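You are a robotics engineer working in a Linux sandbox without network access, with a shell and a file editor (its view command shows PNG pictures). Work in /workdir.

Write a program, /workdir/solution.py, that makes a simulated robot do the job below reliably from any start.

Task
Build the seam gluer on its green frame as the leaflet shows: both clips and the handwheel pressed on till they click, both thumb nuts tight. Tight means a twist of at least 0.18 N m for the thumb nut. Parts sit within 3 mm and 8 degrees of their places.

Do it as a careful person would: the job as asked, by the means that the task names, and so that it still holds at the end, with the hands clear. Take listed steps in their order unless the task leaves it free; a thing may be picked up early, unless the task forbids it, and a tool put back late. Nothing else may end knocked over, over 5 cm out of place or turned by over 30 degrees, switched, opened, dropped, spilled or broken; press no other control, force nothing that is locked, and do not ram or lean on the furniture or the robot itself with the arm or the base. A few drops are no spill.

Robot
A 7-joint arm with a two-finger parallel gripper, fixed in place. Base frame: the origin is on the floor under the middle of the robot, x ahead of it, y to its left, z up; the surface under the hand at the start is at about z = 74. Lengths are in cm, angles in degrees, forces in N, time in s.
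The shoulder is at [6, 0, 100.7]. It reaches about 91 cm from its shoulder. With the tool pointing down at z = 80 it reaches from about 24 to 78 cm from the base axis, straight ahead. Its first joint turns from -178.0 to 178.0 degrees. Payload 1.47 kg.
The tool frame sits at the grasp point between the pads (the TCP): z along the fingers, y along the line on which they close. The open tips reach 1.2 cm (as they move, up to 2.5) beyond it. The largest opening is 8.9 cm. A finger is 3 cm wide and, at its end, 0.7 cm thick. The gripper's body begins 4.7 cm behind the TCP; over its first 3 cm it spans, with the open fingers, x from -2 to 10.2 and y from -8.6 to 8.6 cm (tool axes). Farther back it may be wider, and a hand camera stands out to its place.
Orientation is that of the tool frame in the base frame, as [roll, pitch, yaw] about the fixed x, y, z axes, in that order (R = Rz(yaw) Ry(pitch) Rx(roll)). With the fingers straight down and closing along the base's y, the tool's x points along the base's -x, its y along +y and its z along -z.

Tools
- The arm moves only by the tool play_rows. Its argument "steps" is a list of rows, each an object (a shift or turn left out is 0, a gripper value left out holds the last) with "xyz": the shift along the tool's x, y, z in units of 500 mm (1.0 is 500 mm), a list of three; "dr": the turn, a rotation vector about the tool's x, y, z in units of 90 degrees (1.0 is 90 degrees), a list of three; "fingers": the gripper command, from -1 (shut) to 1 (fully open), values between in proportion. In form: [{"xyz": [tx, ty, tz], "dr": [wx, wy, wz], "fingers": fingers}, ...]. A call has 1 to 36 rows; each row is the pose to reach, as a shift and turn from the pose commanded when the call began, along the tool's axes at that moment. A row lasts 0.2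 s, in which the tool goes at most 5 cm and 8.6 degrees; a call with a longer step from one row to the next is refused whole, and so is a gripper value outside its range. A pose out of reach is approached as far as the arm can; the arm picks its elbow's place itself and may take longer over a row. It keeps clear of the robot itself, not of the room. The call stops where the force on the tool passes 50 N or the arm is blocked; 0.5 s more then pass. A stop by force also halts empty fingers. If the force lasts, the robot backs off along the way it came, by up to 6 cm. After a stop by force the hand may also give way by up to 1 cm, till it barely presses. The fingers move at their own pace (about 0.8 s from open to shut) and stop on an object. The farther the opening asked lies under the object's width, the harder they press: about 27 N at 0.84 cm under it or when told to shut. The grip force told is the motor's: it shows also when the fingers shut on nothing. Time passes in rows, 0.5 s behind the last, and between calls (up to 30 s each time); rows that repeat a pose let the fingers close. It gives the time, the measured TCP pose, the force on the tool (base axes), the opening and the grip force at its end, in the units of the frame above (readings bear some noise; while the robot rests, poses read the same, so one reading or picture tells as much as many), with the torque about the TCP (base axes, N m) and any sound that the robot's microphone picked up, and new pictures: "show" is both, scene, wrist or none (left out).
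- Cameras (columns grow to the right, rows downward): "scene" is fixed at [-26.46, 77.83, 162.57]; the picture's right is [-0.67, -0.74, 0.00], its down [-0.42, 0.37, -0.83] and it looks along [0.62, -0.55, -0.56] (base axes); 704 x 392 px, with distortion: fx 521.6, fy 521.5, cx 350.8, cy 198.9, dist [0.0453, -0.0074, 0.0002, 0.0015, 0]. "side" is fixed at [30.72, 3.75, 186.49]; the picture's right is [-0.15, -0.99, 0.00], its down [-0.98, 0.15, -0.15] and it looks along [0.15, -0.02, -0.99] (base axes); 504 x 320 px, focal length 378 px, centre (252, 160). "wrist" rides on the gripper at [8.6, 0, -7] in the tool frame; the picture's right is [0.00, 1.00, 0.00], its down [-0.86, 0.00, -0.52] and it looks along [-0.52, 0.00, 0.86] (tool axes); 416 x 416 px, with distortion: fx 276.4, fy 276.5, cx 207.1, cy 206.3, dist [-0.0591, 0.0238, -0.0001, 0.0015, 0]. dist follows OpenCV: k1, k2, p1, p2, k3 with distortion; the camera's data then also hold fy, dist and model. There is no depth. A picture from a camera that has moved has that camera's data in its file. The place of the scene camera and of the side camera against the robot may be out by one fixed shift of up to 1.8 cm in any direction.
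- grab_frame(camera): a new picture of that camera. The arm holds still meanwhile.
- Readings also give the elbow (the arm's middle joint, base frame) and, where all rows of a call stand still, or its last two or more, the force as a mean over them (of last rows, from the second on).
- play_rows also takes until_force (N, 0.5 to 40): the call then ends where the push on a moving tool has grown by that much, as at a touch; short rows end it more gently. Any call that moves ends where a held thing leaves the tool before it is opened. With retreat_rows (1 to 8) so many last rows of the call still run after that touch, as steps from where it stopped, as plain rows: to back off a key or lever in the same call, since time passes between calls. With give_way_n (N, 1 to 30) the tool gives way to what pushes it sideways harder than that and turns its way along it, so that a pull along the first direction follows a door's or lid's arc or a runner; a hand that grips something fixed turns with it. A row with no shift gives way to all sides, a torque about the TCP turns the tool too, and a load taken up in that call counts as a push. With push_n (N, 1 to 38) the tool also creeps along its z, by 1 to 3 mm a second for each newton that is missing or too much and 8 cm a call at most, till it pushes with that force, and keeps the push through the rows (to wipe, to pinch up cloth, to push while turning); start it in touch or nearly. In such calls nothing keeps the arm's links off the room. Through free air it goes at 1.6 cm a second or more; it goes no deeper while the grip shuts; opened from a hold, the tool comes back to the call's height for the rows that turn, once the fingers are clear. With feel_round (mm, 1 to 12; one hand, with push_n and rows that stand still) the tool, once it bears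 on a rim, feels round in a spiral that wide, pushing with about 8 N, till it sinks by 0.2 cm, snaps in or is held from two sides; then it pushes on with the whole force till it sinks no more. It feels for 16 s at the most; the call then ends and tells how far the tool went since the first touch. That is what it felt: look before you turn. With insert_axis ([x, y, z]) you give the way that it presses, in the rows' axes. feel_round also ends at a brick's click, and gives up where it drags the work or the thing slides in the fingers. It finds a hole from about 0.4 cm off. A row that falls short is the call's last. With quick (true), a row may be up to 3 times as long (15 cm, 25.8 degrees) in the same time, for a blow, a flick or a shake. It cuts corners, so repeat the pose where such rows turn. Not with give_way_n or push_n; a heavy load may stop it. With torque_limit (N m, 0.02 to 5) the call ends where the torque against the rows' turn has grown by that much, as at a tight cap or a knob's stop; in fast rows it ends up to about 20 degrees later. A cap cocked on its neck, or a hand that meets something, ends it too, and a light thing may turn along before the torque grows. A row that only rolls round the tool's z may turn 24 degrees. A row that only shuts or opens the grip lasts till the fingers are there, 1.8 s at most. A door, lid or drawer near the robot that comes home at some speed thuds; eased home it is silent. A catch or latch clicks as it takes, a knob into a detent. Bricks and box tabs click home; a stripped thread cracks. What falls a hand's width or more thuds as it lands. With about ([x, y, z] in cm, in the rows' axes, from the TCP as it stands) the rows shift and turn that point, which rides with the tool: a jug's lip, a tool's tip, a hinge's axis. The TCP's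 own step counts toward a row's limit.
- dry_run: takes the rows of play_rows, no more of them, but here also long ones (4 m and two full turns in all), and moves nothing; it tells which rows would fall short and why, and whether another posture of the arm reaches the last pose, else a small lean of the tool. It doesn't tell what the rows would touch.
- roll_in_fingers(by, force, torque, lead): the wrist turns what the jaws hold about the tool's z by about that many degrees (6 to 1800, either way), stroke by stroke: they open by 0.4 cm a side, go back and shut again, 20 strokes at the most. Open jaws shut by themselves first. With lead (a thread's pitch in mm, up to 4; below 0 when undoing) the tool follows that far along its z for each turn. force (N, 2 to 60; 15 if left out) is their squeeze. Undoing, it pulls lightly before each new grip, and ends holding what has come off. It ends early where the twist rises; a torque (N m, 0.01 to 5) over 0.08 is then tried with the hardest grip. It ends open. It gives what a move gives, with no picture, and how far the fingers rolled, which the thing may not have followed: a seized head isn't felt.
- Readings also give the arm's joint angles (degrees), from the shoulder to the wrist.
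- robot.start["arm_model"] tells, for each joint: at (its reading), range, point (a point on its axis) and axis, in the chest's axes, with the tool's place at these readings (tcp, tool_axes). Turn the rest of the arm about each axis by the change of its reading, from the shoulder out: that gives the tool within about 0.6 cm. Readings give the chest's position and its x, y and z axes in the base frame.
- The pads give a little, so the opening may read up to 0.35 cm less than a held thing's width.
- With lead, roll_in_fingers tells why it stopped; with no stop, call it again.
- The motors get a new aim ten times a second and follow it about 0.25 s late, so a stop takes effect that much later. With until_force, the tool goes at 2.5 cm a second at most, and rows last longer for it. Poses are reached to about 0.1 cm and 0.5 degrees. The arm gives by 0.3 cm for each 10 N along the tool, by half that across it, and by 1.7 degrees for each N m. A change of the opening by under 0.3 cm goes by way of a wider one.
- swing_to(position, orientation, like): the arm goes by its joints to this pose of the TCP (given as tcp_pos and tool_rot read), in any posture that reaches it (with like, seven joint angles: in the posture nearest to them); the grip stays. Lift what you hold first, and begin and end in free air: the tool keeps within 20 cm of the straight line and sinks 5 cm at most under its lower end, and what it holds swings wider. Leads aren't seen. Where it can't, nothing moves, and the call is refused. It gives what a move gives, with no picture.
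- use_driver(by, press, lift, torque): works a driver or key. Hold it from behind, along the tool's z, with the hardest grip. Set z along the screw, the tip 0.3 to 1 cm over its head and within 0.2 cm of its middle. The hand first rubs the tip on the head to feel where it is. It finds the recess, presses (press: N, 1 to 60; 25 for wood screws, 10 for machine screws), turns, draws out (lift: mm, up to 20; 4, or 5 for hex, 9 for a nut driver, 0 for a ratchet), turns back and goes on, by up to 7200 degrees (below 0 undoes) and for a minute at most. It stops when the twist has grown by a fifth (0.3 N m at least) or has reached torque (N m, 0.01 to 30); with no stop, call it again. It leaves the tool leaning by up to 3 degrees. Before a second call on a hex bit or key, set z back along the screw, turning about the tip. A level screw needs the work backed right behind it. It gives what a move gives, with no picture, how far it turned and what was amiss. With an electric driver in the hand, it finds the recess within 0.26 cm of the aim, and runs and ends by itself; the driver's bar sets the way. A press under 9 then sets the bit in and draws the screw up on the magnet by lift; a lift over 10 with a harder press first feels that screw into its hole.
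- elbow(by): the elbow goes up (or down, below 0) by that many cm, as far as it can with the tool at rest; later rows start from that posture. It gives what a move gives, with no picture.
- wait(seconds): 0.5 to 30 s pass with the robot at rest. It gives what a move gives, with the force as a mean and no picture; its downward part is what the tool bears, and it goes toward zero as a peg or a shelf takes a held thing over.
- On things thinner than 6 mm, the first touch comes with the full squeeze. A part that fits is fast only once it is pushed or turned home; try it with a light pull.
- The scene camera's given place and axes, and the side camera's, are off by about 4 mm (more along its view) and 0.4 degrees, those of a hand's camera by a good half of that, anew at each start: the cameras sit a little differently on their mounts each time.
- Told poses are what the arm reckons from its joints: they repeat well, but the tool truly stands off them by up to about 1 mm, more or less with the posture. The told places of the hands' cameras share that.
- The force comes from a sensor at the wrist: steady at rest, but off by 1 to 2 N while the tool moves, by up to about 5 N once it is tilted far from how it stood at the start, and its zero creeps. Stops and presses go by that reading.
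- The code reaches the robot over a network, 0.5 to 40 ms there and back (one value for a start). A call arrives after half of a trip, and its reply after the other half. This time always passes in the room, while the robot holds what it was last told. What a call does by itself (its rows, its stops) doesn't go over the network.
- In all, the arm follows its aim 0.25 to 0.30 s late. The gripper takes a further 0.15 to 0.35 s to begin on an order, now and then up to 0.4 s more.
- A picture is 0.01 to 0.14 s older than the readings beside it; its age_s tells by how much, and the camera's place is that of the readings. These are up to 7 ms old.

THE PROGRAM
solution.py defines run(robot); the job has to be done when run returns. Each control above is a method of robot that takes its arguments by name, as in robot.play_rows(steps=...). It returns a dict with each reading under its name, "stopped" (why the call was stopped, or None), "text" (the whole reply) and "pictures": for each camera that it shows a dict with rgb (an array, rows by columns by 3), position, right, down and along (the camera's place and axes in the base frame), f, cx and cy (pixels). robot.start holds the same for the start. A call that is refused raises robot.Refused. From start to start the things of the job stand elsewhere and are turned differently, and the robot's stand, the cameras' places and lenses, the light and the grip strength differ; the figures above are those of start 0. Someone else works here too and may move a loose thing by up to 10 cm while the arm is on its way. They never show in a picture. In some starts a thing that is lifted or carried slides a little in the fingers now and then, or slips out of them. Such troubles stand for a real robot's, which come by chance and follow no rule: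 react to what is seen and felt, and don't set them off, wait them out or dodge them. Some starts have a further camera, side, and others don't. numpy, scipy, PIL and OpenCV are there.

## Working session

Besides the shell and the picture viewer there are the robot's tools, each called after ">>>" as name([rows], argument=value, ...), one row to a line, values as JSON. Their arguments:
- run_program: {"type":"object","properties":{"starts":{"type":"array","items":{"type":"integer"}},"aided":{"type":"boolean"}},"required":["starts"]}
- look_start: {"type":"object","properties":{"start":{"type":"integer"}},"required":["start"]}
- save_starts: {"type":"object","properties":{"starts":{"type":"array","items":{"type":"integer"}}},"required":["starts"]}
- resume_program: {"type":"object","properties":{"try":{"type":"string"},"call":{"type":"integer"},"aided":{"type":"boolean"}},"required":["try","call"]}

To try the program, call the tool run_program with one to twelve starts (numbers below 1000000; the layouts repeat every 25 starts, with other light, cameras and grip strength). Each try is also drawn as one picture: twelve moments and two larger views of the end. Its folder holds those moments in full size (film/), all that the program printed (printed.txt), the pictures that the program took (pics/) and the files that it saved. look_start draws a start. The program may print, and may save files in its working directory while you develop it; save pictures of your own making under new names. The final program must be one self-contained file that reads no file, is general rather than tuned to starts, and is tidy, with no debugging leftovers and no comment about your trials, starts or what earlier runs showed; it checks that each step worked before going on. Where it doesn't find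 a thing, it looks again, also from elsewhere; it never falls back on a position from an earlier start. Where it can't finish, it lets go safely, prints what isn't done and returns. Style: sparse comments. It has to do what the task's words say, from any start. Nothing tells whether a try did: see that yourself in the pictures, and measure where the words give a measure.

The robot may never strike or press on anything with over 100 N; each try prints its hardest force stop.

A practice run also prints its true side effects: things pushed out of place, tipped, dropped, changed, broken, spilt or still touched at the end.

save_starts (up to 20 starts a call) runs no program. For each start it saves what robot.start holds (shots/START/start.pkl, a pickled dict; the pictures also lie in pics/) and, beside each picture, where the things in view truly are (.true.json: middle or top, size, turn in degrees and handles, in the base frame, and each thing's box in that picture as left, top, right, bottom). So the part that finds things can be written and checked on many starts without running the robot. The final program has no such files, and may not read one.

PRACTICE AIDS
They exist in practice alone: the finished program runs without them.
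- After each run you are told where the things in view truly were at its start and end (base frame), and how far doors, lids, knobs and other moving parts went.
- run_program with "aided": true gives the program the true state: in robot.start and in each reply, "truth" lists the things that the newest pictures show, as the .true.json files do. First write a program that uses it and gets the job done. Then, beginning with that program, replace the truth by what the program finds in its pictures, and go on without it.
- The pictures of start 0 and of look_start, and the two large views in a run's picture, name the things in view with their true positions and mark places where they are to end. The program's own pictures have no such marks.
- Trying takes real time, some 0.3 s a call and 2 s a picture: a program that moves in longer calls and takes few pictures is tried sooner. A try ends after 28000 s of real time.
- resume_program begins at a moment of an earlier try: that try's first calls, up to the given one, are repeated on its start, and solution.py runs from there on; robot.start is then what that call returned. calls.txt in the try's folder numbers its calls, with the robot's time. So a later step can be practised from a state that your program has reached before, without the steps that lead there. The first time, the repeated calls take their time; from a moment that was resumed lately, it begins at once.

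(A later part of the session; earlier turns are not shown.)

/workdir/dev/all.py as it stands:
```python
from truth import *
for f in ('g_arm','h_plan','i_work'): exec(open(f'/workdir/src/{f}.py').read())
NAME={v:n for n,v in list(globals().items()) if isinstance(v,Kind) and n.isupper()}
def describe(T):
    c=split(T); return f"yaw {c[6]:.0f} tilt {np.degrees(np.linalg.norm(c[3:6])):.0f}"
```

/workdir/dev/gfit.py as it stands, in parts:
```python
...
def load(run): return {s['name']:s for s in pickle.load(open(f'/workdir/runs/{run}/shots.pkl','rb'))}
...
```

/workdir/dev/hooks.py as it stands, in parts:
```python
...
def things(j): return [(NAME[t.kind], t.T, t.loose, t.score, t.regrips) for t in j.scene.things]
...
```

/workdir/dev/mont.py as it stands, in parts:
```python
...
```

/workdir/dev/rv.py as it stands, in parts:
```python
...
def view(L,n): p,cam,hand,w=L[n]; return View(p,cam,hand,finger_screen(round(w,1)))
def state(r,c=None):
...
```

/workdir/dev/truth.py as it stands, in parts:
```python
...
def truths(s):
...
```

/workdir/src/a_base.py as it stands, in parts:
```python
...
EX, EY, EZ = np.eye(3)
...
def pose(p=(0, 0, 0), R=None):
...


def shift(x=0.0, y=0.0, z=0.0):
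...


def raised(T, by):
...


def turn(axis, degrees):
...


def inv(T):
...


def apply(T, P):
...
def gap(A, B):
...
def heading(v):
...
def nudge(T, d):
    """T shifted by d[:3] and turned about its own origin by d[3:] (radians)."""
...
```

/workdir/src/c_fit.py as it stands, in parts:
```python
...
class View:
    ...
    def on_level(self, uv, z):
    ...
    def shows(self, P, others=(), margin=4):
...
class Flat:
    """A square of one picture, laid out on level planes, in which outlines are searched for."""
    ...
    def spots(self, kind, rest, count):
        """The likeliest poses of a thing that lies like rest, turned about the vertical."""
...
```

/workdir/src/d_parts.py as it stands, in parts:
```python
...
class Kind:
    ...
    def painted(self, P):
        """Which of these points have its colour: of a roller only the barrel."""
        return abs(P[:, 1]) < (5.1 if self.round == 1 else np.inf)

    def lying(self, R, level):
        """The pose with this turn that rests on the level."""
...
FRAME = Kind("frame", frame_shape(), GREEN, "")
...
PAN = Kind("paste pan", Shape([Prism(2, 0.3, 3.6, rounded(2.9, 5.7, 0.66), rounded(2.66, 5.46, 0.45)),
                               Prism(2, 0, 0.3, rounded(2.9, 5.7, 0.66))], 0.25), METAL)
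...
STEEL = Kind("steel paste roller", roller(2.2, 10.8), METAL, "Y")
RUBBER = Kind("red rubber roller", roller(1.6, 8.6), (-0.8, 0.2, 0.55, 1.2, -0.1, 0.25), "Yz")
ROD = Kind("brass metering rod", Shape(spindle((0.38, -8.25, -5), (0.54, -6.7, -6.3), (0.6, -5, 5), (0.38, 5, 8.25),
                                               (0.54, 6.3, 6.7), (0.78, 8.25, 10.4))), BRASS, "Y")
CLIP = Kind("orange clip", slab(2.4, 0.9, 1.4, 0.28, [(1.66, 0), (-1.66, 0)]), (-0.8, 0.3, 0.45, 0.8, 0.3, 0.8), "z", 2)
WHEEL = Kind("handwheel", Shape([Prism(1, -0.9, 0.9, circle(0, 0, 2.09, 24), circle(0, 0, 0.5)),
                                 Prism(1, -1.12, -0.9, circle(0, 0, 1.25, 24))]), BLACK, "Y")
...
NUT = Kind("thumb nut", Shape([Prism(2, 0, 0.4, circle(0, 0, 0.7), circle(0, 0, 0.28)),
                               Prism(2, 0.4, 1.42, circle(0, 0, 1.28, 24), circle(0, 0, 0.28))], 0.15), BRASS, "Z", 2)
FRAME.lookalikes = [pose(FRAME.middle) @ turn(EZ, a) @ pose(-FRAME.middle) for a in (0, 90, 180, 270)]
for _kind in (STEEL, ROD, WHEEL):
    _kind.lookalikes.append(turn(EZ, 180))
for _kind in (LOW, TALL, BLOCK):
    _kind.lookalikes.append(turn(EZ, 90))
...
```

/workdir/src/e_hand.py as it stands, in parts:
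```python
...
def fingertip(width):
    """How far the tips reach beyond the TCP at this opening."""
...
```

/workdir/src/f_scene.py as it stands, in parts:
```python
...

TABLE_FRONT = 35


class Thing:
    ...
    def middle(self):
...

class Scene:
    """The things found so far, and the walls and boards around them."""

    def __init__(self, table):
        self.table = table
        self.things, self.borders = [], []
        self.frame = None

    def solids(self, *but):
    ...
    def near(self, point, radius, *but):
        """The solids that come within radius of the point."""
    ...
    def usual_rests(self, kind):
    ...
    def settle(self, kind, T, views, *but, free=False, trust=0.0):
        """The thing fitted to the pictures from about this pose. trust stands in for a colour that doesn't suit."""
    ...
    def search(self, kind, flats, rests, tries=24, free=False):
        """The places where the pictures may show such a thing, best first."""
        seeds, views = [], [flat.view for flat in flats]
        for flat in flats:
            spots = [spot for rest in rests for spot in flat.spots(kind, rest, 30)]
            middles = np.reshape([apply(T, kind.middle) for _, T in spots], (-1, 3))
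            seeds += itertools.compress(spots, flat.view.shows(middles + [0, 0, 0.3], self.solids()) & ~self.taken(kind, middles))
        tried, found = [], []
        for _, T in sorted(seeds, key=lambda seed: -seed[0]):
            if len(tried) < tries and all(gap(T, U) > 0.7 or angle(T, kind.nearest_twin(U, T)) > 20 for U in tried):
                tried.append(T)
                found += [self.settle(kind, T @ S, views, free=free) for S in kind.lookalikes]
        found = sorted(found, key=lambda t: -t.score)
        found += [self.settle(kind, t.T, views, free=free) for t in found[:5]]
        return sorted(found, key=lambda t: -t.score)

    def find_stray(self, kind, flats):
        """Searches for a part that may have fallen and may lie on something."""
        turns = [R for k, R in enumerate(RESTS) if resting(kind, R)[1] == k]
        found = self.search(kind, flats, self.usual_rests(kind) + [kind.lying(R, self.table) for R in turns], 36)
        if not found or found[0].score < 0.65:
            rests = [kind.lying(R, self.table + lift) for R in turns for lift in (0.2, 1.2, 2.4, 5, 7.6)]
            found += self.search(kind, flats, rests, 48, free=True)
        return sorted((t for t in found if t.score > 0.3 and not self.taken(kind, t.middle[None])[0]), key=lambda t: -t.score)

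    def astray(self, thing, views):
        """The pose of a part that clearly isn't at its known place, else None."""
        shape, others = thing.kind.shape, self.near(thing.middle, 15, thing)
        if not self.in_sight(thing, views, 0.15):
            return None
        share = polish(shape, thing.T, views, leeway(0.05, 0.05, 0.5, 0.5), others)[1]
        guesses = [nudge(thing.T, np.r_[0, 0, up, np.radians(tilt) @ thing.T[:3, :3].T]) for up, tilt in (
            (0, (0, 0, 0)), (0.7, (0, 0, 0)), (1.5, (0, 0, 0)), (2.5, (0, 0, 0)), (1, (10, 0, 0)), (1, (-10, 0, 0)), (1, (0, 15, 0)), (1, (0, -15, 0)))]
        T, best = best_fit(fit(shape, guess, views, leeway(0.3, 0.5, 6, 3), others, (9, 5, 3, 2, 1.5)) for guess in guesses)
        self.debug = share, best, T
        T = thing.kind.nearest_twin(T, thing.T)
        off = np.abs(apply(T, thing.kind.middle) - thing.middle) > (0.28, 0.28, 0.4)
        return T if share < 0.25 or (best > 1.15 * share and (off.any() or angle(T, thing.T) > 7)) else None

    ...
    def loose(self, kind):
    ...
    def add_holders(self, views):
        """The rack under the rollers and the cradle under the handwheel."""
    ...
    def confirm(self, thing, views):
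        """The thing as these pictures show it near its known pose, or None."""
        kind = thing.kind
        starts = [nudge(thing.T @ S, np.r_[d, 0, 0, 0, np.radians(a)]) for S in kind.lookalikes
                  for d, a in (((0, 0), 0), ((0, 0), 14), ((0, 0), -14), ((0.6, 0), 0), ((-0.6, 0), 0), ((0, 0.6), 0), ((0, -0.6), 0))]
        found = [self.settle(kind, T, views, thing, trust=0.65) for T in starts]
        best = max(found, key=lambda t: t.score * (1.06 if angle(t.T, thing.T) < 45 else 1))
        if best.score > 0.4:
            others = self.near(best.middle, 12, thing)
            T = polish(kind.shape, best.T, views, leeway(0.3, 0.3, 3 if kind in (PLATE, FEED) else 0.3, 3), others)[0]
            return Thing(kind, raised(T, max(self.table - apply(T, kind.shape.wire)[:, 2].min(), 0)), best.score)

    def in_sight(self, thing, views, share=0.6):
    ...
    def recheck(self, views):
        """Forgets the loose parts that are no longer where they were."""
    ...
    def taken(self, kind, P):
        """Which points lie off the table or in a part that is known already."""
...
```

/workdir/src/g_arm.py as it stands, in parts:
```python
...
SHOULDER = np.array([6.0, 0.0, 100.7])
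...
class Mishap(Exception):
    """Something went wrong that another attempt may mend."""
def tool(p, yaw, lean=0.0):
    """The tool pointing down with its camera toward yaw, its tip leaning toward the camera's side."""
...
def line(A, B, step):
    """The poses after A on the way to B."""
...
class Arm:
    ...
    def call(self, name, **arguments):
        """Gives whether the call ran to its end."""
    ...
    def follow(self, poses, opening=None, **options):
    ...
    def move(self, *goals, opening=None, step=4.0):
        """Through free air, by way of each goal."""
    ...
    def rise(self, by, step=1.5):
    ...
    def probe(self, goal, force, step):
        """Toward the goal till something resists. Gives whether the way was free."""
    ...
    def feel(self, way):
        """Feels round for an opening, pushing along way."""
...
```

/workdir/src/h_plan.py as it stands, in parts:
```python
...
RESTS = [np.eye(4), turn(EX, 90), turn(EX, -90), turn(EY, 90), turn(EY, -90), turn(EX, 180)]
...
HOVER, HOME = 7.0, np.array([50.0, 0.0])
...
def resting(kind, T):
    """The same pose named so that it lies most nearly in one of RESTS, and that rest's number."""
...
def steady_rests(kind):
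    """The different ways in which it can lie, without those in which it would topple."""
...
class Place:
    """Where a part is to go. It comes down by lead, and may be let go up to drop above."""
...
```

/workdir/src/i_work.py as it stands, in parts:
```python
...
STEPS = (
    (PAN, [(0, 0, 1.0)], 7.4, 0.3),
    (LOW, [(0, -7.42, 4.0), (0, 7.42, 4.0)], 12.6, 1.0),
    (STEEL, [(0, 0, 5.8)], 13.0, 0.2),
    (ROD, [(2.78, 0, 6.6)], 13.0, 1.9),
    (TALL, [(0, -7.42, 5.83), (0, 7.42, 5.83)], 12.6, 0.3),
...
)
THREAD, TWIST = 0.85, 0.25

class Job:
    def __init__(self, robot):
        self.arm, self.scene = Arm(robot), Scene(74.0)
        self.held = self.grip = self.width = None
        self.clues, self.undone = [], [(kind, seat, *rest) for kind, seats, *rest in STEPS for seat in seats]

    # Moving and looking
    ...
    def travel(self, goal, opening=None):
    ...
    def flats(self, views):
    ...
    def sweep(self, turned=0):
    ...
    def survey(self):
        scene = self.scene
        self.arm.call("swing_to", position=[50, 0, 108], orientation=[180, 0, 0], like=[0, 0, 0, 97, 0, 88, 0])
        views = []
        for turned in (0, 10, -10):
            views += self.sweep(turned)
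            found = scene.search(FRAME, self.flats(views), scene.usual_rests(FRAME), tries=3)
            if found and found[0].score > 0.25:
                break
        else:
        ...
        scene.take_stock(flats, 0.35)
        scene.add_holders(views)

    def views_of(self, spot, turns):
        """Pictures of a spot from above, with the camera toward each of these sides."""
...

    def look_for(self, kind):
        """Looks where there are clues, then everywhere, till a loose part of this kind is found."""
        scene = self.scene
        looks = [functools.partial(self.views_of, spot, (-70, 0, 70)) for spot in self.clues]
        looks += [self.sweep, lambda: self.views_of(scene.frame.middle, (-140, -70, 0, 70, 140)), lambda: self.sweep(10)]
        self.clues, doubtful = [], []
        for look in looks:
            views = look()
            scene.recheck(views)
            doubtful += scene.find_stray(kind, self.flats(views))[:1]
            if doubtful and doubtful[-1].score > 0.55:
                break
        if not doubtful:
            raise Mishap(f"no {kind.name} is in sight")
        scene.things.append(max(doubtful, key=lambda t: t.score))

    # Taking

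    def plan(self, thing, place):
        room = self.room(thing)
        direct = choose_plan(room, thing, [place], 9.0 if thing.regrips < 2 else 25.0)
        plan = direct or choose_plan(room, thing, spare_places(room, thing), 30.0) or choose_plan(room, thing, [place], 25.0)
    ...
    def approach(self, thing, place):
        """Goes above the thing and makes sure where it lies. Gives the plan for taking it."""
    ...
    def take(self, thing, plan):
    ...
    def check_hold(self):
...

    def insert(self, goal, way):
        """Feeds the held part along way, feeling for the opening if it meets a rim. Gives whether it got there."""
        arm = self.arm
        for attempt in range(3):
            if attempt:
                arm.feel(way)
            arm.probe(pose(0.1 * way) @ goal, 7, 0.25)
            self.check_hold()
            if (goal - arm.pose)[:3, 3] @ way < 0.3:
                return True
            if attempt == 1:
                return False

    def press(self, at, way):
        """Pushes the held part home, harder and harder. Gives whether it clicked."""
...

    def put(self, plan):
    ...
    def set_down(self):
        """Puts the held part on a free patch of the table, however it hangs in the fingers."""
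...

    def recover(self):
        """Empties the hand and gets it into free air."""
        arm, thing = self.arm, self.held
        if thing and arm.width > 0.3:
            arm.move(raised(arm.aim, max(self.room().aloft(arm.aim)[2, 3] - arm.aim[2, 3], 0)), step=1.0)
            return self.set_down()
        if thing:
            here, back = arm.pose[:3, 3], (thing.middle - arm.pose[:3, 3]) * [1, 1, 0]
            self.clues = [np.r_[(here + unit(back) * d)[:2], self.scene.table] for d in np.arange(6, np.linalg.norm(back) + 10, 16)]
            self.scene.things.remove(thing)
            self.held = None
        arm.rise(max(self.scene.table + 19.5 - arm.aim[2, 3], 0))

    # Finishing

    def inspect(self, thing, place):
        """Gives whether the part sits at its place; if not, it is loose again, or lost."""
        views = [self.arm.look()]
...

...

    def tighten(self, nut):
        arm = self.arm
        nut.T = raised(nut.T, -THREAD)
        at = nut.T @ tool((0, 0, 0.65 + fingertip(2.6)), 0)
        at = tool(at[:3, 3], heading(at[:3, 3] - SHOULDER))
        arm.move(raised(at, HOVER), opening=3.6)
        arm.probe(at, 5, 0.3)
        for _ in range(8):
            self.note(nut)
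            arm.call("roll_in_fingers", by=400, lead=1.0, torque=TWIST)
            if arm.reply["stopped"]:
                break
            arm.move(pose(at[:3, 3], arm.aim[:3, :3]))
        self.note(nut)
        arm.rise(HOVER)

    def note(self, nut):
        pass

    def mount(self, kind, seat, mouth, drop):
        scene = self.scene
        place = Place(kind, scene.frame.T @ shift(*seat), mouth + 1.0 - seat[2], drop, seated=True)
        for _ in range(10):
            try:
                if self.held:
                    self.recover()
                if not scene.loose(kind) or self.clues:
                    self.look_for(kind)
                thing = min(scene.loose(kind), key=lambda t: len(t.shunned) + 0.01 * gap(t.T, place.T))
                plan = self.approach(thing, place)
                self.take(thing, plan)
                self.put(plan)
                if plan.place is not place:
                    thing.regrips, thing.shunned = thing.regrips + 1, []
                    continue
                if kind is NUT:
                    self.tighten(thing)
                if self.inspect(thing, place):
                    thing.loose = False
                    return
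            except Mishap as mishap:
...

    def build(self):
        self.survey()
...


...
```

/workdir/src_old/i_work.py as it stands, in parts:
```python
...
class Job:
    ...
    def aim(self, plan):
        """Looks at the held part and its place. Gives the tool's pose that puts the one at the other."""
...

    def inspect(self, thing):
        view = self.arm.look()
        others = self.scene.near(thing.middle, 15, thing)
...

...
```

View /workdir/start0/pics/000_scene.png

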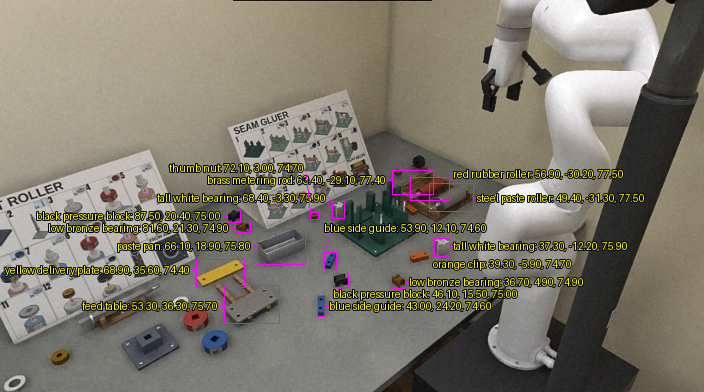

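```bash
cd /workdir; python - <<'E'
import re
p='src/f_scene.py'; s=open(p).read()
a=s.index('    def find_stray'); b=s.index('    def astray')
s=s[:a]+'''    def find_stray(self, kind, flats, fallen):
        """The places where a part may lie that has been moved or has fallen, best first."""
        views, rests = [flat.view for flat in flats], steady_rests(kind)
        found = self.search(kind, flats, self.usual_rests(kind), 16)[:6]
        for R in rests:
            found += self.search(kind, flats, [kind.lying(R, self.table)], 12)[:4]
        found = self.weigh(found, views, fallen)
        if not found or found[0].score < 0.65:
            lifted = [self.search(kind, flats, [kind.lying(R, self.table + z) for z in LEDGES], 16, True)[:4] for R in rests]
            found = apart(found + self.weigh(sum(lifted, []), views, fallen))
        return apart(self.weigh([self.best_lie(t, views) for t in found[:3]], views, fallen) + found)

    def best_lie(self, thing, views):
        """Tries the other ways in which a part could lie at this spot, also on a slant."""
        kind, (T, rest) = thing.kind, resting(thing.kind, thing.T)
        yaw, floor = heading((T @ inv(RESTS[rest]))[:3, 0]), apply(T, kind.shape.wire)[:, 2].min()
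        found = [thing]
        for R, a in itertools.product(steady_rests(kind), (0, 90, 180, 270)):
            for level in {self.table, max(self.table, round(floor, 1))}:
                U = kind.lying(turn(EZ, yaw + a) @ R, level)
                U = shift(*(thing.middle - apply(U, kind.middle))[:2]) @ U
                found.append(self.settle(kind, U, views, free=level > self.table))
        found = sorted(found, key=lambda t: -t.score)[:4]
        found += [self.settle(kind, t.T, views, free=True) for t in found]
        best = max(found, key=lambda t: t.score * (1.07 if self.lies_flat(t) else 1))
        return Thing(kind, resting(kind, best.T)[0], best.score)

    def lies_flat(self, thing):
        T, rest = resting(thing.kind, thing.T)
        return (T @ inv(RESTS[rest]))[2, 2] > 0.9995 and abs(apply(T, thing.kind.shape.wire)[:, 2].min() - self.table) < 0.12

    def weigh(self, found, views, fallen):
        """Marks down what few pictures show, and what was to be seen before the part fell."""
        weighed = []
        for thing in found:
            P = apply(thing.T, thing.kind.shape.wire[::7])
            if P[:, 2].min() > self.table - 0.5 and not self.taken(thing.kind, thing.middle[None])[0]:
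                sight = sum(v.shows(P + [0, 0, 0.2], self.near(thing.middle, 20)).mean() for v in views)
                score = thing.score * min(0.55 + 0.3 * sight, 1)
                if fallen and all(np.linalg.norm(thing.middle - spot) > 3 for spot in self.first_spots):
                    before = [v for v in self.first_views if v.shows(P).mean() > 0.5]
                    score -= 0.7 * max(self.settle(thing.kind, thing.T, before).score - 0.2, 0) if before else 0
                weighed.append(Thing(thing.kind, thing.T, score))
        return apart(weighed)

'''+s[b:]
s=s.replace('''TABLE_FRONT = 35
''','''TABLE_FRONT = 35
LEDGES = (0.2, 1.2, 2.4, 5.0, 7.6)
''')
s=s.replace('''class Scene:''','''def apart(things):
    """The best thing at each spot, best first."""
    kept = []
    for thing in sorted(things, key=lambda t: -t.score):
        if thing.score > 0.2 and all(np.linalg.norm(thing.middle - t.middle) > 2.5 for t in kept):
            kept.append(thing)
    return kept


class Scene:''')
s=s.replace('''        self.things, self.borders = [], []
''','''        self.things, self.borders = [], []
        self.first_views, self.first_spots = [], []
''')
s=s.replace('''        kind = thing.kind
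        starts = [nudge(thing.T @ S, np.r_[d, 0, 0, 0, np.radians(a)]) for S in kind.lookalikes
''','''        kind = thing.kind
        lookalikes = kind.lookalikes if thing.T[2, 2] > 0.99 else [np.eye(4)]
        starts = [nudge(thing.T @ S, np.r_[d, 0, 0, 0, np.radians(a)]) for S in lookalikes
''')
s=s.replace('''        """The places where the pictures may show such a thing, best first."""
        seeds, views = [], [flat.view for flat in flats]
''','''        """The places where the pictures may show such a thing, best first."""
        seeds, views = [], [flat.view for flat in flats]
        lookalikes = kind.lookalikes if rests[0][2, 2] > 0.99 else [np.eye(4)]
''').replace("free=free) for S in kind.lookalikes]","free=free) for S in lookalikes]")
open(p,'w').write(s)

p='src/i_work.py'; s=open(p).read()
a=s.index('    def look_for'); b=s.index('    # Taking')
s=s[:a]+'''    def look_for(self, kind):
        """Looks where there are clues, then everywhere, till a loose part of this kind is found."""
        scene, fallen = self.scene, kind in self.fallen
        looks = [functools.partial(self.views_of, spot, (-70, 0, 70)) for spot in self.clues]
        looks += [self.sweep, lambda: self.views_of(scene.frame.middle, (-140, -70, 0, 70, 140)), lambda: self.sweep(10)]
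        self.clues, seen, checked = [], [], []
        for look in looks:
            views = look()
            scene.recheck(views)
            for guess in scene.find_stray(kind, self.flats(views), fallen)[:2]:
                if guess.score > 0.3 and all(np.linalg.norm(guess.middle - spot) > 2.5 for spot in checked):
                    checked.append(guess.middle)
                    close = self.views_of(guess.middle, (-100, -35, 35, 100))
                    seen = apart(seen + scene.find_stray(kind, self.flats(close), fallen))
                    if seen and seen[0].score > 0.55:
                        return scene.things.append(seen[0])
        if not seen or seen[0].score < 0.3:
            raise Mishap(f"no {kind.name} is in sight")
        scene.things.append(seen[0])

'''+s[b:]
s=s.replace('''        scene.add_holders(views)
''','''        scene.add_holders(views)
        scene.first_views, scene.first_spots = views, [t.middle for t in scene.things if t.loose]
''')
s=s.replace('''        self.clues, self.undone = [], [(kind, seat, *rest) for kind, seats, *rest in STEPS for seat in seats]
''','''        self.clues, self.fallen = [], set()
        self.undone = [(kind, seat, *rest) for kind, seats, *rest in STEPS for seat in seats]
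''')
a=s.index('    def recover'); b=s.index('    # Finishing')
s=s[:a]+'''    def recover(self):
        """Gets the hand into free air and empties it. Notes where a lost part may have fallen."""
        arm, thing = self.arm, self.held
        height = self.scene.table + 19.5 - arm.aim[2, 3]
        if height > 0.5:
            arm.follow(line(arm.aim, raised(arm.aim, min(height, HOVER + 5)), 1.2))
        if thing and arm.width > 0.3:
            self.set_down()
        elif thing:
            here, back = arm.pose[:3, 3], (thing.middle - arm.pose[:3, 3]) * [1, 1, 0]
            steps = np.linspace(0, 1, int(np.linalg.norm(back) / 16) + 2)
            self.clues = [np.r_[(here + back * s)[:2], self.scene.table] for s in (steps[1:] + steps[:-1]) / 2]
            self.fallen.add(thing.kind)
            self.scene.things.remove(thing)
            self.held = None

'''+s[b:]
a=s.index('    def tighten'); b=s.index('    def build')
s=s[:a]+'''    def tighten(self, nut):
        """Runs the nut down its stud. Gives whether the twist was reached after a fair number of turns."""
        arm, rolled, tight = self.arm, 0.0, False
        nut.T = raised(nut.T, -THREAD)
        spot = apply(nut.T, [0, 0, 0.65 + fingertip(2.6)])
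        at = tool(spot, heading(spot - SHOULDER))
        self.travel(raised(at, HOVER), 3.6)
        arm.probe(at, 5, 0.3)
        for _ in range(9):
            arm.call("roll_in_fingers", by=720, lead=10 * PITCH, torque=TWIST)
            rolled += float(re.search(r"fingers rolled: (-?[\\d.]+)", arm.reply["text"])[1])
            stop = arm.reply["stopped"] or ""
            tight = "torque" in stop and rolled > 0.4 * 360 * THREAD / PITCH
            if tight or "hold nothing" in stop:
                break
            if "torque" in stop:
                arm.call("roll_in_fingers", by=-180)
            arm.move(pose(spot, arm.aim[:3, :3]), opening=3.6)
        arm.rise(HOVER)
        return tight

    def attempt(self, place):
        """Takes a part to its place, or to where it can be taken better. Gives whether it is seated."""
        kind, scene = place.kind, self.scene
        if not scene.loose(kind) or self.clues:
            self.look_for(kind)
        thing = min(scene.loose(kind), key=lambda t: len(t.shunned) + 0.01 * gap(t.T, place.T))
        plan = self.approach(thing, place)
        self.take(thing, plan)
        self.put(plan)
        if plan.place is not place:
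            thing.regrips, thing.shunned = thing.regrips + 1, []
            return False
        fast = kind is not NUT or self.tighten(thing)
        if not (self.inspect(thing) and fast):
            raise Mishap(f"the {kind.name} doesn't sit right")
        thing.loose = False
        return True

    def mount(self, kind, seat, mouth, drop):
        place = Place(kind, self.scene.frame.T @ shift(*seat), mouth + 1.0 - seat[2], drop, seated=True)
        for k in range(12):
            try:
                if k:
                    self.recover()
                if self.attempt(place):
                    return
            except Mishap as mishap:
                print(f"{mishap}; trying again")
        raise Mishap(f"the {kind.name} couldn't be seated")

'''+s[b:]
s=s.replace("THREAD, TWIST = 0.85, 0.25","THREAD, PITCH, TWIST = 0.85, 0.1, 0.25")
s=s.replace('''    def inspect(self, thing, place):
        """Gives whether the part sits at its place; if not, it is loose again, or lost."""''','''    def inspect(self, thing):
        """Gives whether the part sits where it was put; if not, its pose is corrected."""''')
a=s.index('    def insert'); b=s.index('    def press')
s=s[:a]+'''    def insert(self, goal, way):
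        """Feeds the held part along way, feeling for the opening if it meets a rim. Gives whether it got there."""
        for at_rim in (False, True):
            if at_rim:
                self.arm.feel(way)
            self.arm.probe(pose(0.1 * way) @ goal, 7, 0.25)
            self.check_hold()
            if (goal - self.arm.pose)[:3, 3] @ way < 0.3:
                return True
        return False

'''+s[b:]
open(p,'w').write(s)
E
cat > dev/v5.py <<'E'
from rv import *
import sys
def job(run,call,kind,first=None):
    L=looks(run); S=state(run,call); S.first_views=[view(L,n) for n in L if n<34]; S.first_spots=[t.middle for t in S.things if t.loose]
    J=Job.__new__(Job); J.scene=S; return L,S,J
if __name__=='__main__':
    L,S,J=job('015_start1',40,PAN); S.things.remove(S.loose(PAN)[0])
    for ns in ((44,46,48),[n for n in L if 49<n<69]):
        t0=time.time(); vs=[view(L,n) for n in ns]; r=S.find_stray(PAN,J.flats(vs),True)
        print(ns,f'{time.time()-t0:.0f}s',[(t.middle.round(1).tolist(),round(t.score,2),resting(PAN,t.T)[1]) for t in r[:4]])
E
cd dev; export OMP_NUM_THREADS=1; python v5.py; grep -n "LOOK FOR" -A22 ../runs/013_start2/log.txt | grep "look\|LOOK\|stray" | cut -c1-200
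```

```text
127:  LOOK FOR CLIP
129-   #210 look
131-   #212 look
134-   #214 look
140-   #217 look
149-   #224 look
160:  LOOK FOR CLIP
162-   #232 look
164-   #234 look
167-   #236 look
169:  LOOK FOR CLIP
171-   #238 look
173-   #240 look
176-   #242 look
185-   #249 look
302:  LOOK FOR GUIDE
304-   #329 look
306-   #331 look
309-   #333 look
318-   #340 lookTraceback (most recent call last):
  File "/workdir/dev/v5.py", line 9, in <module>
    t0=time.time(); vs=[view(L,n) for n in ns]; r=S.find_stray(PAN,J.flats(vs),True)
                                                  ~~~~~~~~~~~~^^^^^^^^^^^^^^^^^^^^^^
  File "<string>", line 80, in find_stray
NameError: name 'steady_rests' is not defined
```

```bash
cd /workdir/dev; export OMP_NUM_THREADS=1; timeout 550 python t3.py 0 1 2 3 4 5 6 7 8 9 10 11
```

```text
0 24s STE 58; CLI  LACK
1 22s WHE 58
2 29s STE 52; ROD BAD(7,-25)39 [  2.2 177.1]; RUB 53
3 24s TAL BAD(-24,28)69 [0.2 6.3]
4 28s STE 56; BLO 53; WHE 54
5 19s 
6 20s 
7 19s STE 57; WHE 56; FEE BAD(-6,36)82 [0.4 7.9]
8 23s STE 58; BLO 55; WHE 59
9 25s ROD  LACK
10 23s STE 60
11 21s FEE BAD(-4,43)79 [0.5 2.1]
```

```bash
cd /workdir; grep -n "eye = apply(inv(rest)" -A3 runs/015_start1/solution.py; sed -i "s/^for f in ('g_arm','h_plan','i_work'): exec(open(f'\/workdir\/src\/{f}.py').read())/for f in ('g_arm','h_plan','i_work'): exec(compile(open(f'\/workdir\/src\/{f}.py').read(),f,'exec'))/" dev/all.py; cat dev/gfit.py | head -20; grep -n "exec" dev/*.py
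```

```text
525:            eye = apply(inv(rest), [0, 0, 1e4])
526-            k = self.shape.seen_from(eye)[0]
527-            P, tangent = apply(rest, self.shape.P[k]), self.shape.tangent[k] @ rest[:3, :3].T
528-            k = np.flatnonzero((abs(tangent[:, 2]) < 0.8) & (P[:, 2] < P[:, 2].min() + 4))
import sys; sys.path.insert(0,'/workdir/dev')
for f in ('a_base','b_shapes','c_fit'): exec(open(f'/workdir/src/{f}.py').read())
import pickle
from mont import mont
np.set_printoptions(precision=3,suppress=True,linewidth=170)
def told(p):
    R=np.array([p['right'],p['down'],p['along']],float).T; U,_,V=np.linalg.svd(R)
    return pose(p['position'],U@V)
def load(run): return {s['name']:s for s in pickle.load(open(f'/workdir/runs/{run}/shots.pkl','rb'))}
def draw(v,items,scale=3,crop=None,gamma=0.7):
    im=cv2.resize((255*(v.rgb[:,:,::-1]/255)**gamma).astype(np.uint8),None,fx=scale,fy=scale,interpolation=cv2.INTER_CUBIC)
    U=[]
    for sh,T in items:
        k,uv,n,o=v.edges(sh,T); U.append(uv)
        for u in uv: cv2.circle(im,tuple(np.round(((u+.5)*scale-.5)*8).astype(int).tolist()),7,(255,0,255),-1,cv2.LINE_AA,3)
    if crop:
        U=np.vstack(U); c=((U.min(0)+U.max(0))/2*scale).astype(int) if len(U) else np.array([600,600]); h=crop*scale//2
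        im=cv2.copyMakeBorder(im,h,h,h,h,0)[c[1]:c[1]+2*h,c[0]:c[0]+2*h]
    return im[::-1,::-1].copy()
def geofit(build,par,free,T0,pics,mount=np.zeros(6),fit_mount=False,dof=(0,1,5),reaches=(5,4,3,3,2,2,1.5,1.5,1.5),pv=0.05,screens=None):
dev/all.py:2:for f in ('g_arm','h_plan','i_work'): exec(compile(open(f'/workdir/src/{f}.py').read(),f,'exec'))
dev/build.py:10:open('/workdir/solution.py','w').write(src); compile(src,'s','exec')
dev/gfit.py:2:for f in ('a_base','b_shapes','c_fit'): exec(open(f'/workdir/src/{f}.py').read())
dev/truth.py:3:for f in ('d_parts','e_hand','f_scene'): exec(open(f'/workdir/src/{f}.py').read())
```

```bash
cd /workdir/dev; sed -i "s/^for f in ('d_parts','e_hand','f_scene'): .*/for f in ('d_parts','e_hand','f_scene','g_arm','h_plan','i_work'): exec(compile(open(f'\/workdir\/src\/{f}.py').read(),f,'exec'))/" truth.py; sed -i "2d" all.py; export OMP_NUM_THREADS=1; python v5.py
cat > v7.py <<'E'
from all import *
for s,k in ((2,ROD),(9,ROD),(2,RUBBER),(0,CLIP)):
    V=views(s,True); F=[Flat(v,v.on_level([[207,170]],74)[0],42) for v in V[:8]]; Tf=pickle.load(open(f'../data/c{s}.pkl','rb'))[0]
    S=Scene(Tf[2,3]); S.frame=Thing(FRAME,Tf); S.things=[S.frame]
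    for kk,U,o in truths(s):
        if kk is k:
            t=max((S.settle(k,U@L,V[:8]) for L in k.lookalikes),key=lambda t:t.score)
            print(s,k.name,np.round(o['centre'],1),'true score',round(t.score,2),t.middle.round(1),len(S.in_sight(t,V[:8])))
    print('   ',[(t.middle.round(1).tolist(),round(t.score,2)) for t in S.search(k,F,S.usual_rests(k))[:6]])
E
python v7.py
```

```text
(44, 46, 48) 11s [([67.3, 27.6, 75.6], np.float64(0.65), 0), ([44.2, 26.6, 82.4], np.float64(0.49), 3), ([42.7, 25.5, 80.5], np.float64(0.42), 5), ([69.0, 28.0, 79.4], np.float64(0.36), 3)]
[50, 52, 54, 56, 58, 60, 62, 64, 66, 68] 8s [([67.3, 27.6, 75.6], np.float64(0.74), 0), ([68.6, 33.0, 75.5], np.float64(0.39), 5), ([59.2, 43.8, 75.4], np.float64(0.25), 5)]
2 brass metering rod [ 63.4 -24.1  77.4] true score 0.6 [ 63.4 -24.1  77.3] 1
    [([63.8, -26.2, 77.3], np.float64(0.39)), ([63.8, -26.2, 77.3], np.float64(0.38)), ([63.7, -24.1, 77.4], np.float64(0.38)), ([63.7, -24.1, 77.4], np.float64(0.37)), ([63.4, -24.8, 76.9], np.float64(0.31)), ([63.4, -22.6, 76.9], np.float64(0.31))]
9 brass metering rod [ 63.4 -19.1  77.4] true score 0.63 [ 63.5 -19.1  77.5] 2
    [([62.1, 38.0, 77.6], np.float64(0.19)), ([63.3, -20.3, 76.1], np.float64(0.19)), ([63.4, -22.4, 76.2], np.float64(0.19)), ([63.3, -20.3, 76.3], np.float64(0.18)), ([62.1, 38.0, 77.6], np.float64(0.18)), ([63.4, -22.4, 76.1], np.float64(0.18))]
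2 red rubber roller [ 56.9 -25.2  77.5] true score 0.53 [ 57.  -25.2  77.5] 1
    [([57.0, -25.2, 77.5], np.float64(0.53)), ([57.0, -25.2, 77.5], np.float64(0.53)), ([56.9, -23.5, 76.8], np.float64(0.17)), ([57.2, -22.8, 78.0], np.float64(0.16)), ([57.2, -22.8, 78.0], np.float64(0.15)), ([57.0, -21.5, 77.9], np.float64(0.14))]
0 orange clip [39.3 -5.9 74.7] true score 0.85 [39.4 -5.8 74.6] 4
    [([39.4, -5.8, 74.6], np.float64(0.86)), ([39.4, -5.8, 74.6], np.float64(0.86)), ([55.9, -20.5, 74.5], np.float64(0.3)), ([55.9, -20.6, 74.6], np.float64(0.28)), ([95.2, -25.3, 74.7], np.float64(0.19)), ([94.9, -25.1, 74.7], np.float64(0.1))]
```

```bash
cd /workdir/dev; export OMP_NUM_THREADS=1
cat > v7.py <<'E'
from all import *
k=ROD
for s in range(12):
    V=views(s,True); F=[Flat(v,v.on_level([[207,170]],74)[0],42) for v in V[:8]]; Tf=pickle.load(open(f'../data/c{s}.pkl','rb'))[0]
    S=Scene(Tf[2,3]); S.frame=Thing(FRAME,Tf); S.things=[S.frame]; rest=S.usual_rests(k)[0]
    c=[o['centre'] for kk,U,o in truths(s) if kk is k][0]; out=[]
    for i,f in enumerate(F):
        sp=[(round(float(a),2),(apply(T,k.middle)-c)[:2].round(1).tolist(),round(heading(T[:3,1]))) for a,T in f.spots(k,rest,30) if np.linalg.norm(apply(T,k.middle)-c)<4]
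        if sp: out.append((i,sp[:2]))
    print(s,out)
P,t,skin,halo=k.plan(rest); print(P.round(1)[:,:3].tolist()); print(skin.round(1).tolist()); print(halo.round(1).tolist())
E
python v7.py
```

```text
0 [(7, [(0.42, [-0.1, 0.1], 90)])]
1 [(6, [(0.11, [0.3, 1.8], 83), (0.08, [0.3, -1.9], -85)]), (7, [(0.36, [0.2, -2.8], -88), (0.28, [-0.1, -0.6], -90)])]
2 [(6, [(0.12, [0.8, 2.4], 75)]), (7, [(0.37, [0.2, -2.6], -88), (0.29, [-0.1, -0.4], -90)])]
3 [(6, [(0.11, [0.7, 2.4], 75), (0.08, [-0.1, -0.1], 90)]), (7, [(0.38, [0.1, 0.1], 90)])]
4 [(6, [(0.24, [-0.0, -0.1], 90), (0.09, [2.2, 2.4], 92)]), (7, [(0.34, [-0.1, -2.8], -90)])]
5 [(7, [(0.39, [0.1, -0.1], 90)])]
6 [(7, [(0.41, [-0.0, -0.0], 90)])]
7 [(7, [(0.41, [0.2, 0.1], 90)])]
8 [(7, [(0.36, [0.1, 0.0], 90), (0.27, [0.1, 1.8], 90)])]
9 [(6, [(0.19, [1.5, -0.8], 83)]), (7, [(0.34, [-0.0, -2.8], -90)])]
10 [(6, [(0.19, [-0.2, -0.0], 90), (0.15, [1.2, 0.5], 80)]), (7, [(0.33, [0.0, -2.1], -90)])]
11 [(7, [(0.38, [-0.0, 0.0], 90), (0.27, [0.3, 1.8], 88)])]
[[0.4, -8.1, 77.3], [0.4, -7.1, 77.3], [0.4, -5.7, 77.3], [0.3, -5.0, 77.6], [0.0, -5.0, 77.7], [-0.2, -8.2, 77.6], [-0.4, -7.9, 77.3], [-0.4, -6.7, 77.3], [-0.4, -5.3, 77.3], [0.4, -6.3, 77.7], [0.1, -6.3, 77.9], [-0.3, -6.7, 77.8], [-0.5, -6.4, 77.3], [0.6, -4.3, 77.3], [0.6, -3.3, 77.3], [0.6, -2.3, 77.3], [0.6, -1.1, 77.3], [0.6, -0.1, 77.3], [0.6, 0.9, 77.3], [0.6, 2.1, 77.3], [0.6, 3.1, 77.3], [0.6, 4.1, 77.3], [0.5, 5.0, 77.7], [0.1, -5.0, 77.9], [-0.2, 5.0, 77.9], [-0.6, -4.7, 77.3], [-0.6, -3.7, 77.3], [-0.6, -2.7, 77.3], [-0.6, -1.5, 77.3], [-0.6, -0.5, 77.3], [-0.6, 0.5, 77.3], [-0.6, 1.7, 77.3], [-0.6, 2.7, 77.3], [-0.6, 3.7, 77.3], [-0.6, 4.9, 77.3], [0.4, 5.5, 77.3], [0.4, 6.9, 77.3], [0.4, 8.1, 77.3], [0.1, 5.0, 77.7], [-0.0, 8.2, 77.7], [-0.3, 8.2,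 77.6], [-0.4, 5.9, 77.3], [-0.4, 7.3, 77.3], [0.5, 6.6, 77.3], [0.2, 6.3, 77.8], [-0.1, 6.7, 77.9], [-0.4, 6.7, 77.7], [0.8, 8.4, 77.3], [0.8, 9.4, 77.3], [0.6, 10.4, 77.8], [0.1, 8.2, 78.1], [-0.3, 10.4, 78.0], [-0.8, 8.6, 77.3], [-0.8, 9.6, 77.3], [-0.5, 10.4, 76.7], [0.6, 10.4, 76.8]]
[[-0.3, -5.0, 77.3], [0.0, -5.0, 77.7], [0.3, -5.0, 77.3], [0.0, -4.6, 77.9], [0.0, -4.2, 77.9], [0.0, -3.4, 77.9], [0.0, -3.1, 77.9], [0.0, -2.3, 77.9], [0.0, -1.9, 77.9], [0.0, -1.1, 77.9], [0.0, -0.8, 77.9], [0.0, 0.0, 77.9], [0.0, 0.4, 77.9], [0.0, 0.8, 77.9], [0.0, 1.5, 77.9], [0.0, 1.9, 77.9], [0.0, 2.7, 77.9], [0.0, 3.1, 77.9], [0.0, 3.8, 77.9], [0.0, 4.2, 77.9], [0.0, 5.0, 77.9], [-0.3, 5.0, 77.3], [0.3, 5.0, 77.3]]
[[1.6, -4.9, 77.3], [1.5, 5.4, 77.4], [1.3, 5.7, 77.4], [1.0, 5.9, 77.4], [0.6, 6.0, 77.4], [-1.0, 5.9, 77.4], [-1.3, 5.7, 77.4], [-1.5, 5.4, 77.4], [-1.6, 4.1, 77.3], [-1.5, -5.4, 77.4], [-1.3, -5.7, 77.4], [-1.0, -5.9, 77.4], [0.4, -6.0, 77.4], [1.0, -5.9, 77.4], [1.3, -5.7, 77.4], [1.5, -5.4, 77.4]]
```

```bash
cd /workdir; python - <<'E'
p='src/d_parts.py'; s=open(p).read()
s=s.replace("(5.1 if self.round == 1 else np.inf)","(5.1 if self in (STEEL, RUBBER) else np.inf)")
s=s.replace('''for _kind in (STEEL, ROD, WHEEL):
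    _kind.lookalikes.append(turn(EZ, 180))
''','''for _kind in (STEEL, ROD, WHEEL):
    _kind.lookalikes += [turn(EZ, 180), pose(_kind.middle) @ turn(EZ, 180) @ pose(-_kind.middle)]
''')
open(p,'w').write(s)
E
cd dev; export OMP_NUM_THREADS=1; python v7.py | head -12; (python t3.py 0 1 2 3 4 5 > o1 &  python t3.py 6 7 8 9 10 11 > o2; wait; cat o1 o2)
```

```text
0 [(7, [(0.22, [-0.1, 3.4], 90), (0.2, [-0.1, -3.6], 90)])]
1 [(6, [(0.06, [0.3, -3.2], 95), (0.05, [-1.5, -3.3], 70)]), (7, [(0.2, [0.2, -3.9], 90), (0.19, [-0.1, 1.2], -90)])]
2 [(6, [(0.07, [-0.5, -3.1], 78), (0.07, [0.5, -3.3], 95)]), (7, [(0.2, [-0.1, -3.7], 90), (0.19, [0.2, -0.1], -88)])]
3 [(6, [(0.06, [-1.0, -3.1], 73), (0.06, [0.7, 2.1], 75)]), (7, [(0.2, [0.1, -3.7], 90), (0.2, [0.1, -0.3], -90)])]
4 [(6, [(0.15, [-0.0, 1.0], -90), (0.12, [1.6, 1.9], 83)]), (7, [(0.21, [-0.1, -3.7], 90), (0.16, [-0.1, 1.2], -90)])]
5 [(7, [(0.2, [0.1, 3.4], 90), (0.2, [0.1, -3.6], 90)])]
6 [(7, [(0.2, [-0.0, -3.5], 90), (0.2, [-0.0, 3.5], 90)])]
7 [(7, [(0.21, [0.2, 3.4], 90), (0.19, [0.2, -3.6], 90)])]
8 [(7, [(0.21, [0.1, 3.3], 90), (0.18, [0.2, -3.5], 88)])]
9 [(6, [(0.18, [1.7, 1.9], 83), (0.16, [1.2, 1.0], -97)]), (7, [(0.2, [-0.0, -3.4], 90), (0.17, [0.5, 3.3], 88)])]
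10 [(6, [(0.14, [0.4, 2.5], 85), (0.11, [1.4, 2.1], -97)]), (7, [(0.2, [0.0, -4.0], 90), (0.17, [0.0, 3.5], 90)])]
11 [(7, [(0.19, [0.0, -3.5], 88), (0.19, [-0.0, 0.9], -90)])]
0 36s STE 58; ROD  LACK; CLI  LACK
1 32s ROD 52; WHE 58
2 37s STE 52; ROD  LACK; RUB 53
3 29s ROD 45; TAL BAD(-24,28)69 [0.2 6.3]
4 33s STE 56; ROD 42; BLO 53; WHE 54
5 25s ROD BAD(6,-25)36 [  2.3 179.9]
6 35s ROD 46
7 29s STE 57; ROD  LACK; WHE 56; FEE BAD(-6,36)82 [0.4 7.9]
8 29s STE 58; ROD  LACK; BLO 55; WHE 59
9 31s ROD 47
10 30s STE 60; ROD 43
11 26s ROD 43; FEE BAD(-4,43)79 [0.5 2.1]
```

```bash
cd /workdir; python - <<'E'
p='src/d_parts.py'; s=open(p).read()
s=s.replace("(5.1 if self in (STEEL, RUBBER) else np.inf)","(5.1 if self.round == 1 else np.inf)")
s=s.replace('''    _kind.lookalikes += [turn(EZ, 180), pose(_kind.middle) @ turn(EZ, 180) @ pose(-_kind.middle)]
''','''    _kind.lookalikes += [shift(y=share * _kind.middle[1]) @ turn(EZ, 180) for share in (0, 2.3)]
''')
open(p,'w').write(s)
E
cd dev; export OMP_NUM_THREADS=1; (python t3.py 0 1 2 3 4 5 > o1 &  python t3.py 6 7 8 9 10 11 > o2; wait; cat o1 o2)
```

```text
0 26s STE 58; CLI  LACK
1 26s WHE 58
2 35s STE 52; RUB 53
3 27s TAL BAD(-24,28)69 [0.2 6.3]
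4 33s STE 56; BLO 53; WHE 54
5 24s 
6 26s 
7 24s STE 57; WHE 56; FEE BAD(-6,36)82 [0.4 7.9]
8 25s STE 58; BLO 55; WHE 59
9 32s ROD  LACK
10 29s STE 60
11 26s FEE BAD(-4,43)79 [0.5 2.1]
```

```bash
cd /workdir/dev; export OMP_NUM_THREADS=1; (python p1.py 0 1 2 3 4 5 > o1 2>&1 &  python p1.py 6 7 8 10 11 > o2 2>&1; wait; cat o1 o2 | cut -c1-400)
```

```text
Traceback (most recent call last):
  File "/workdir/dev/p1.py", line 10, in <module>
    thing=min(S.loose(kind),key=lambda t:gap(t.T,place.T)); txt=NAME[kind][:3]
ValueError: min() iterable argument is empty
6 11s PAN 1, LOW 3, LOW 3, STE 1, ROD 5, TAL 0, TAL 0, RUB 0, BLO 1, BLO 6, CLI 0, CLI 8, WHE 5, PLA 2, FEE NONE@[40. 38. 74.], GUI 1, GUI 6> 1, NUT 0, NUT 1
7 11s PAN 1, LOW 3, LOW 3, STE 1, ROD 5, TAL 0, TAL 3> 0, RUB 0, BLO 1, BLO 1, CLI 2, CLI 4, WHE 2> 1, PLA 2, FEE 8, GUI 4, GUI 1, NUT 0, NUT 0
8 10s PAN 1, LOW 3, LOW 3, STE 1, ROD 5, TAL 0, TAL 0, RUB 0, BLO 1, BLO 1, CLI 1, CLI 3, WHE 5, PLA 2, FEE 8, GUI 1, GUI 1, NUT 0, NUT 5
10 11s PAN 1, LOW 3, LOW 3, STE 1, ROD 5, TAL 0, TAL 0, RUB 0, BLO 1, BLO 1, CLI 2, CLI 1, WHE 4, PLA NONE@[71. 47. 74.], FEE 8, GUI 1, GUI 1, NUT 0, NUT 6
11 12s PAN 1, LOW 3, LOW 3, STE 1, ROD 5, TAL 0, TAL 0, RUB 0, BLO 1, BLO 1, CLI 0, CLI 5, WHE 5, PLA 7, FEE 8, GUI 1, GUI 2, NUT 0, NUT 1
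```

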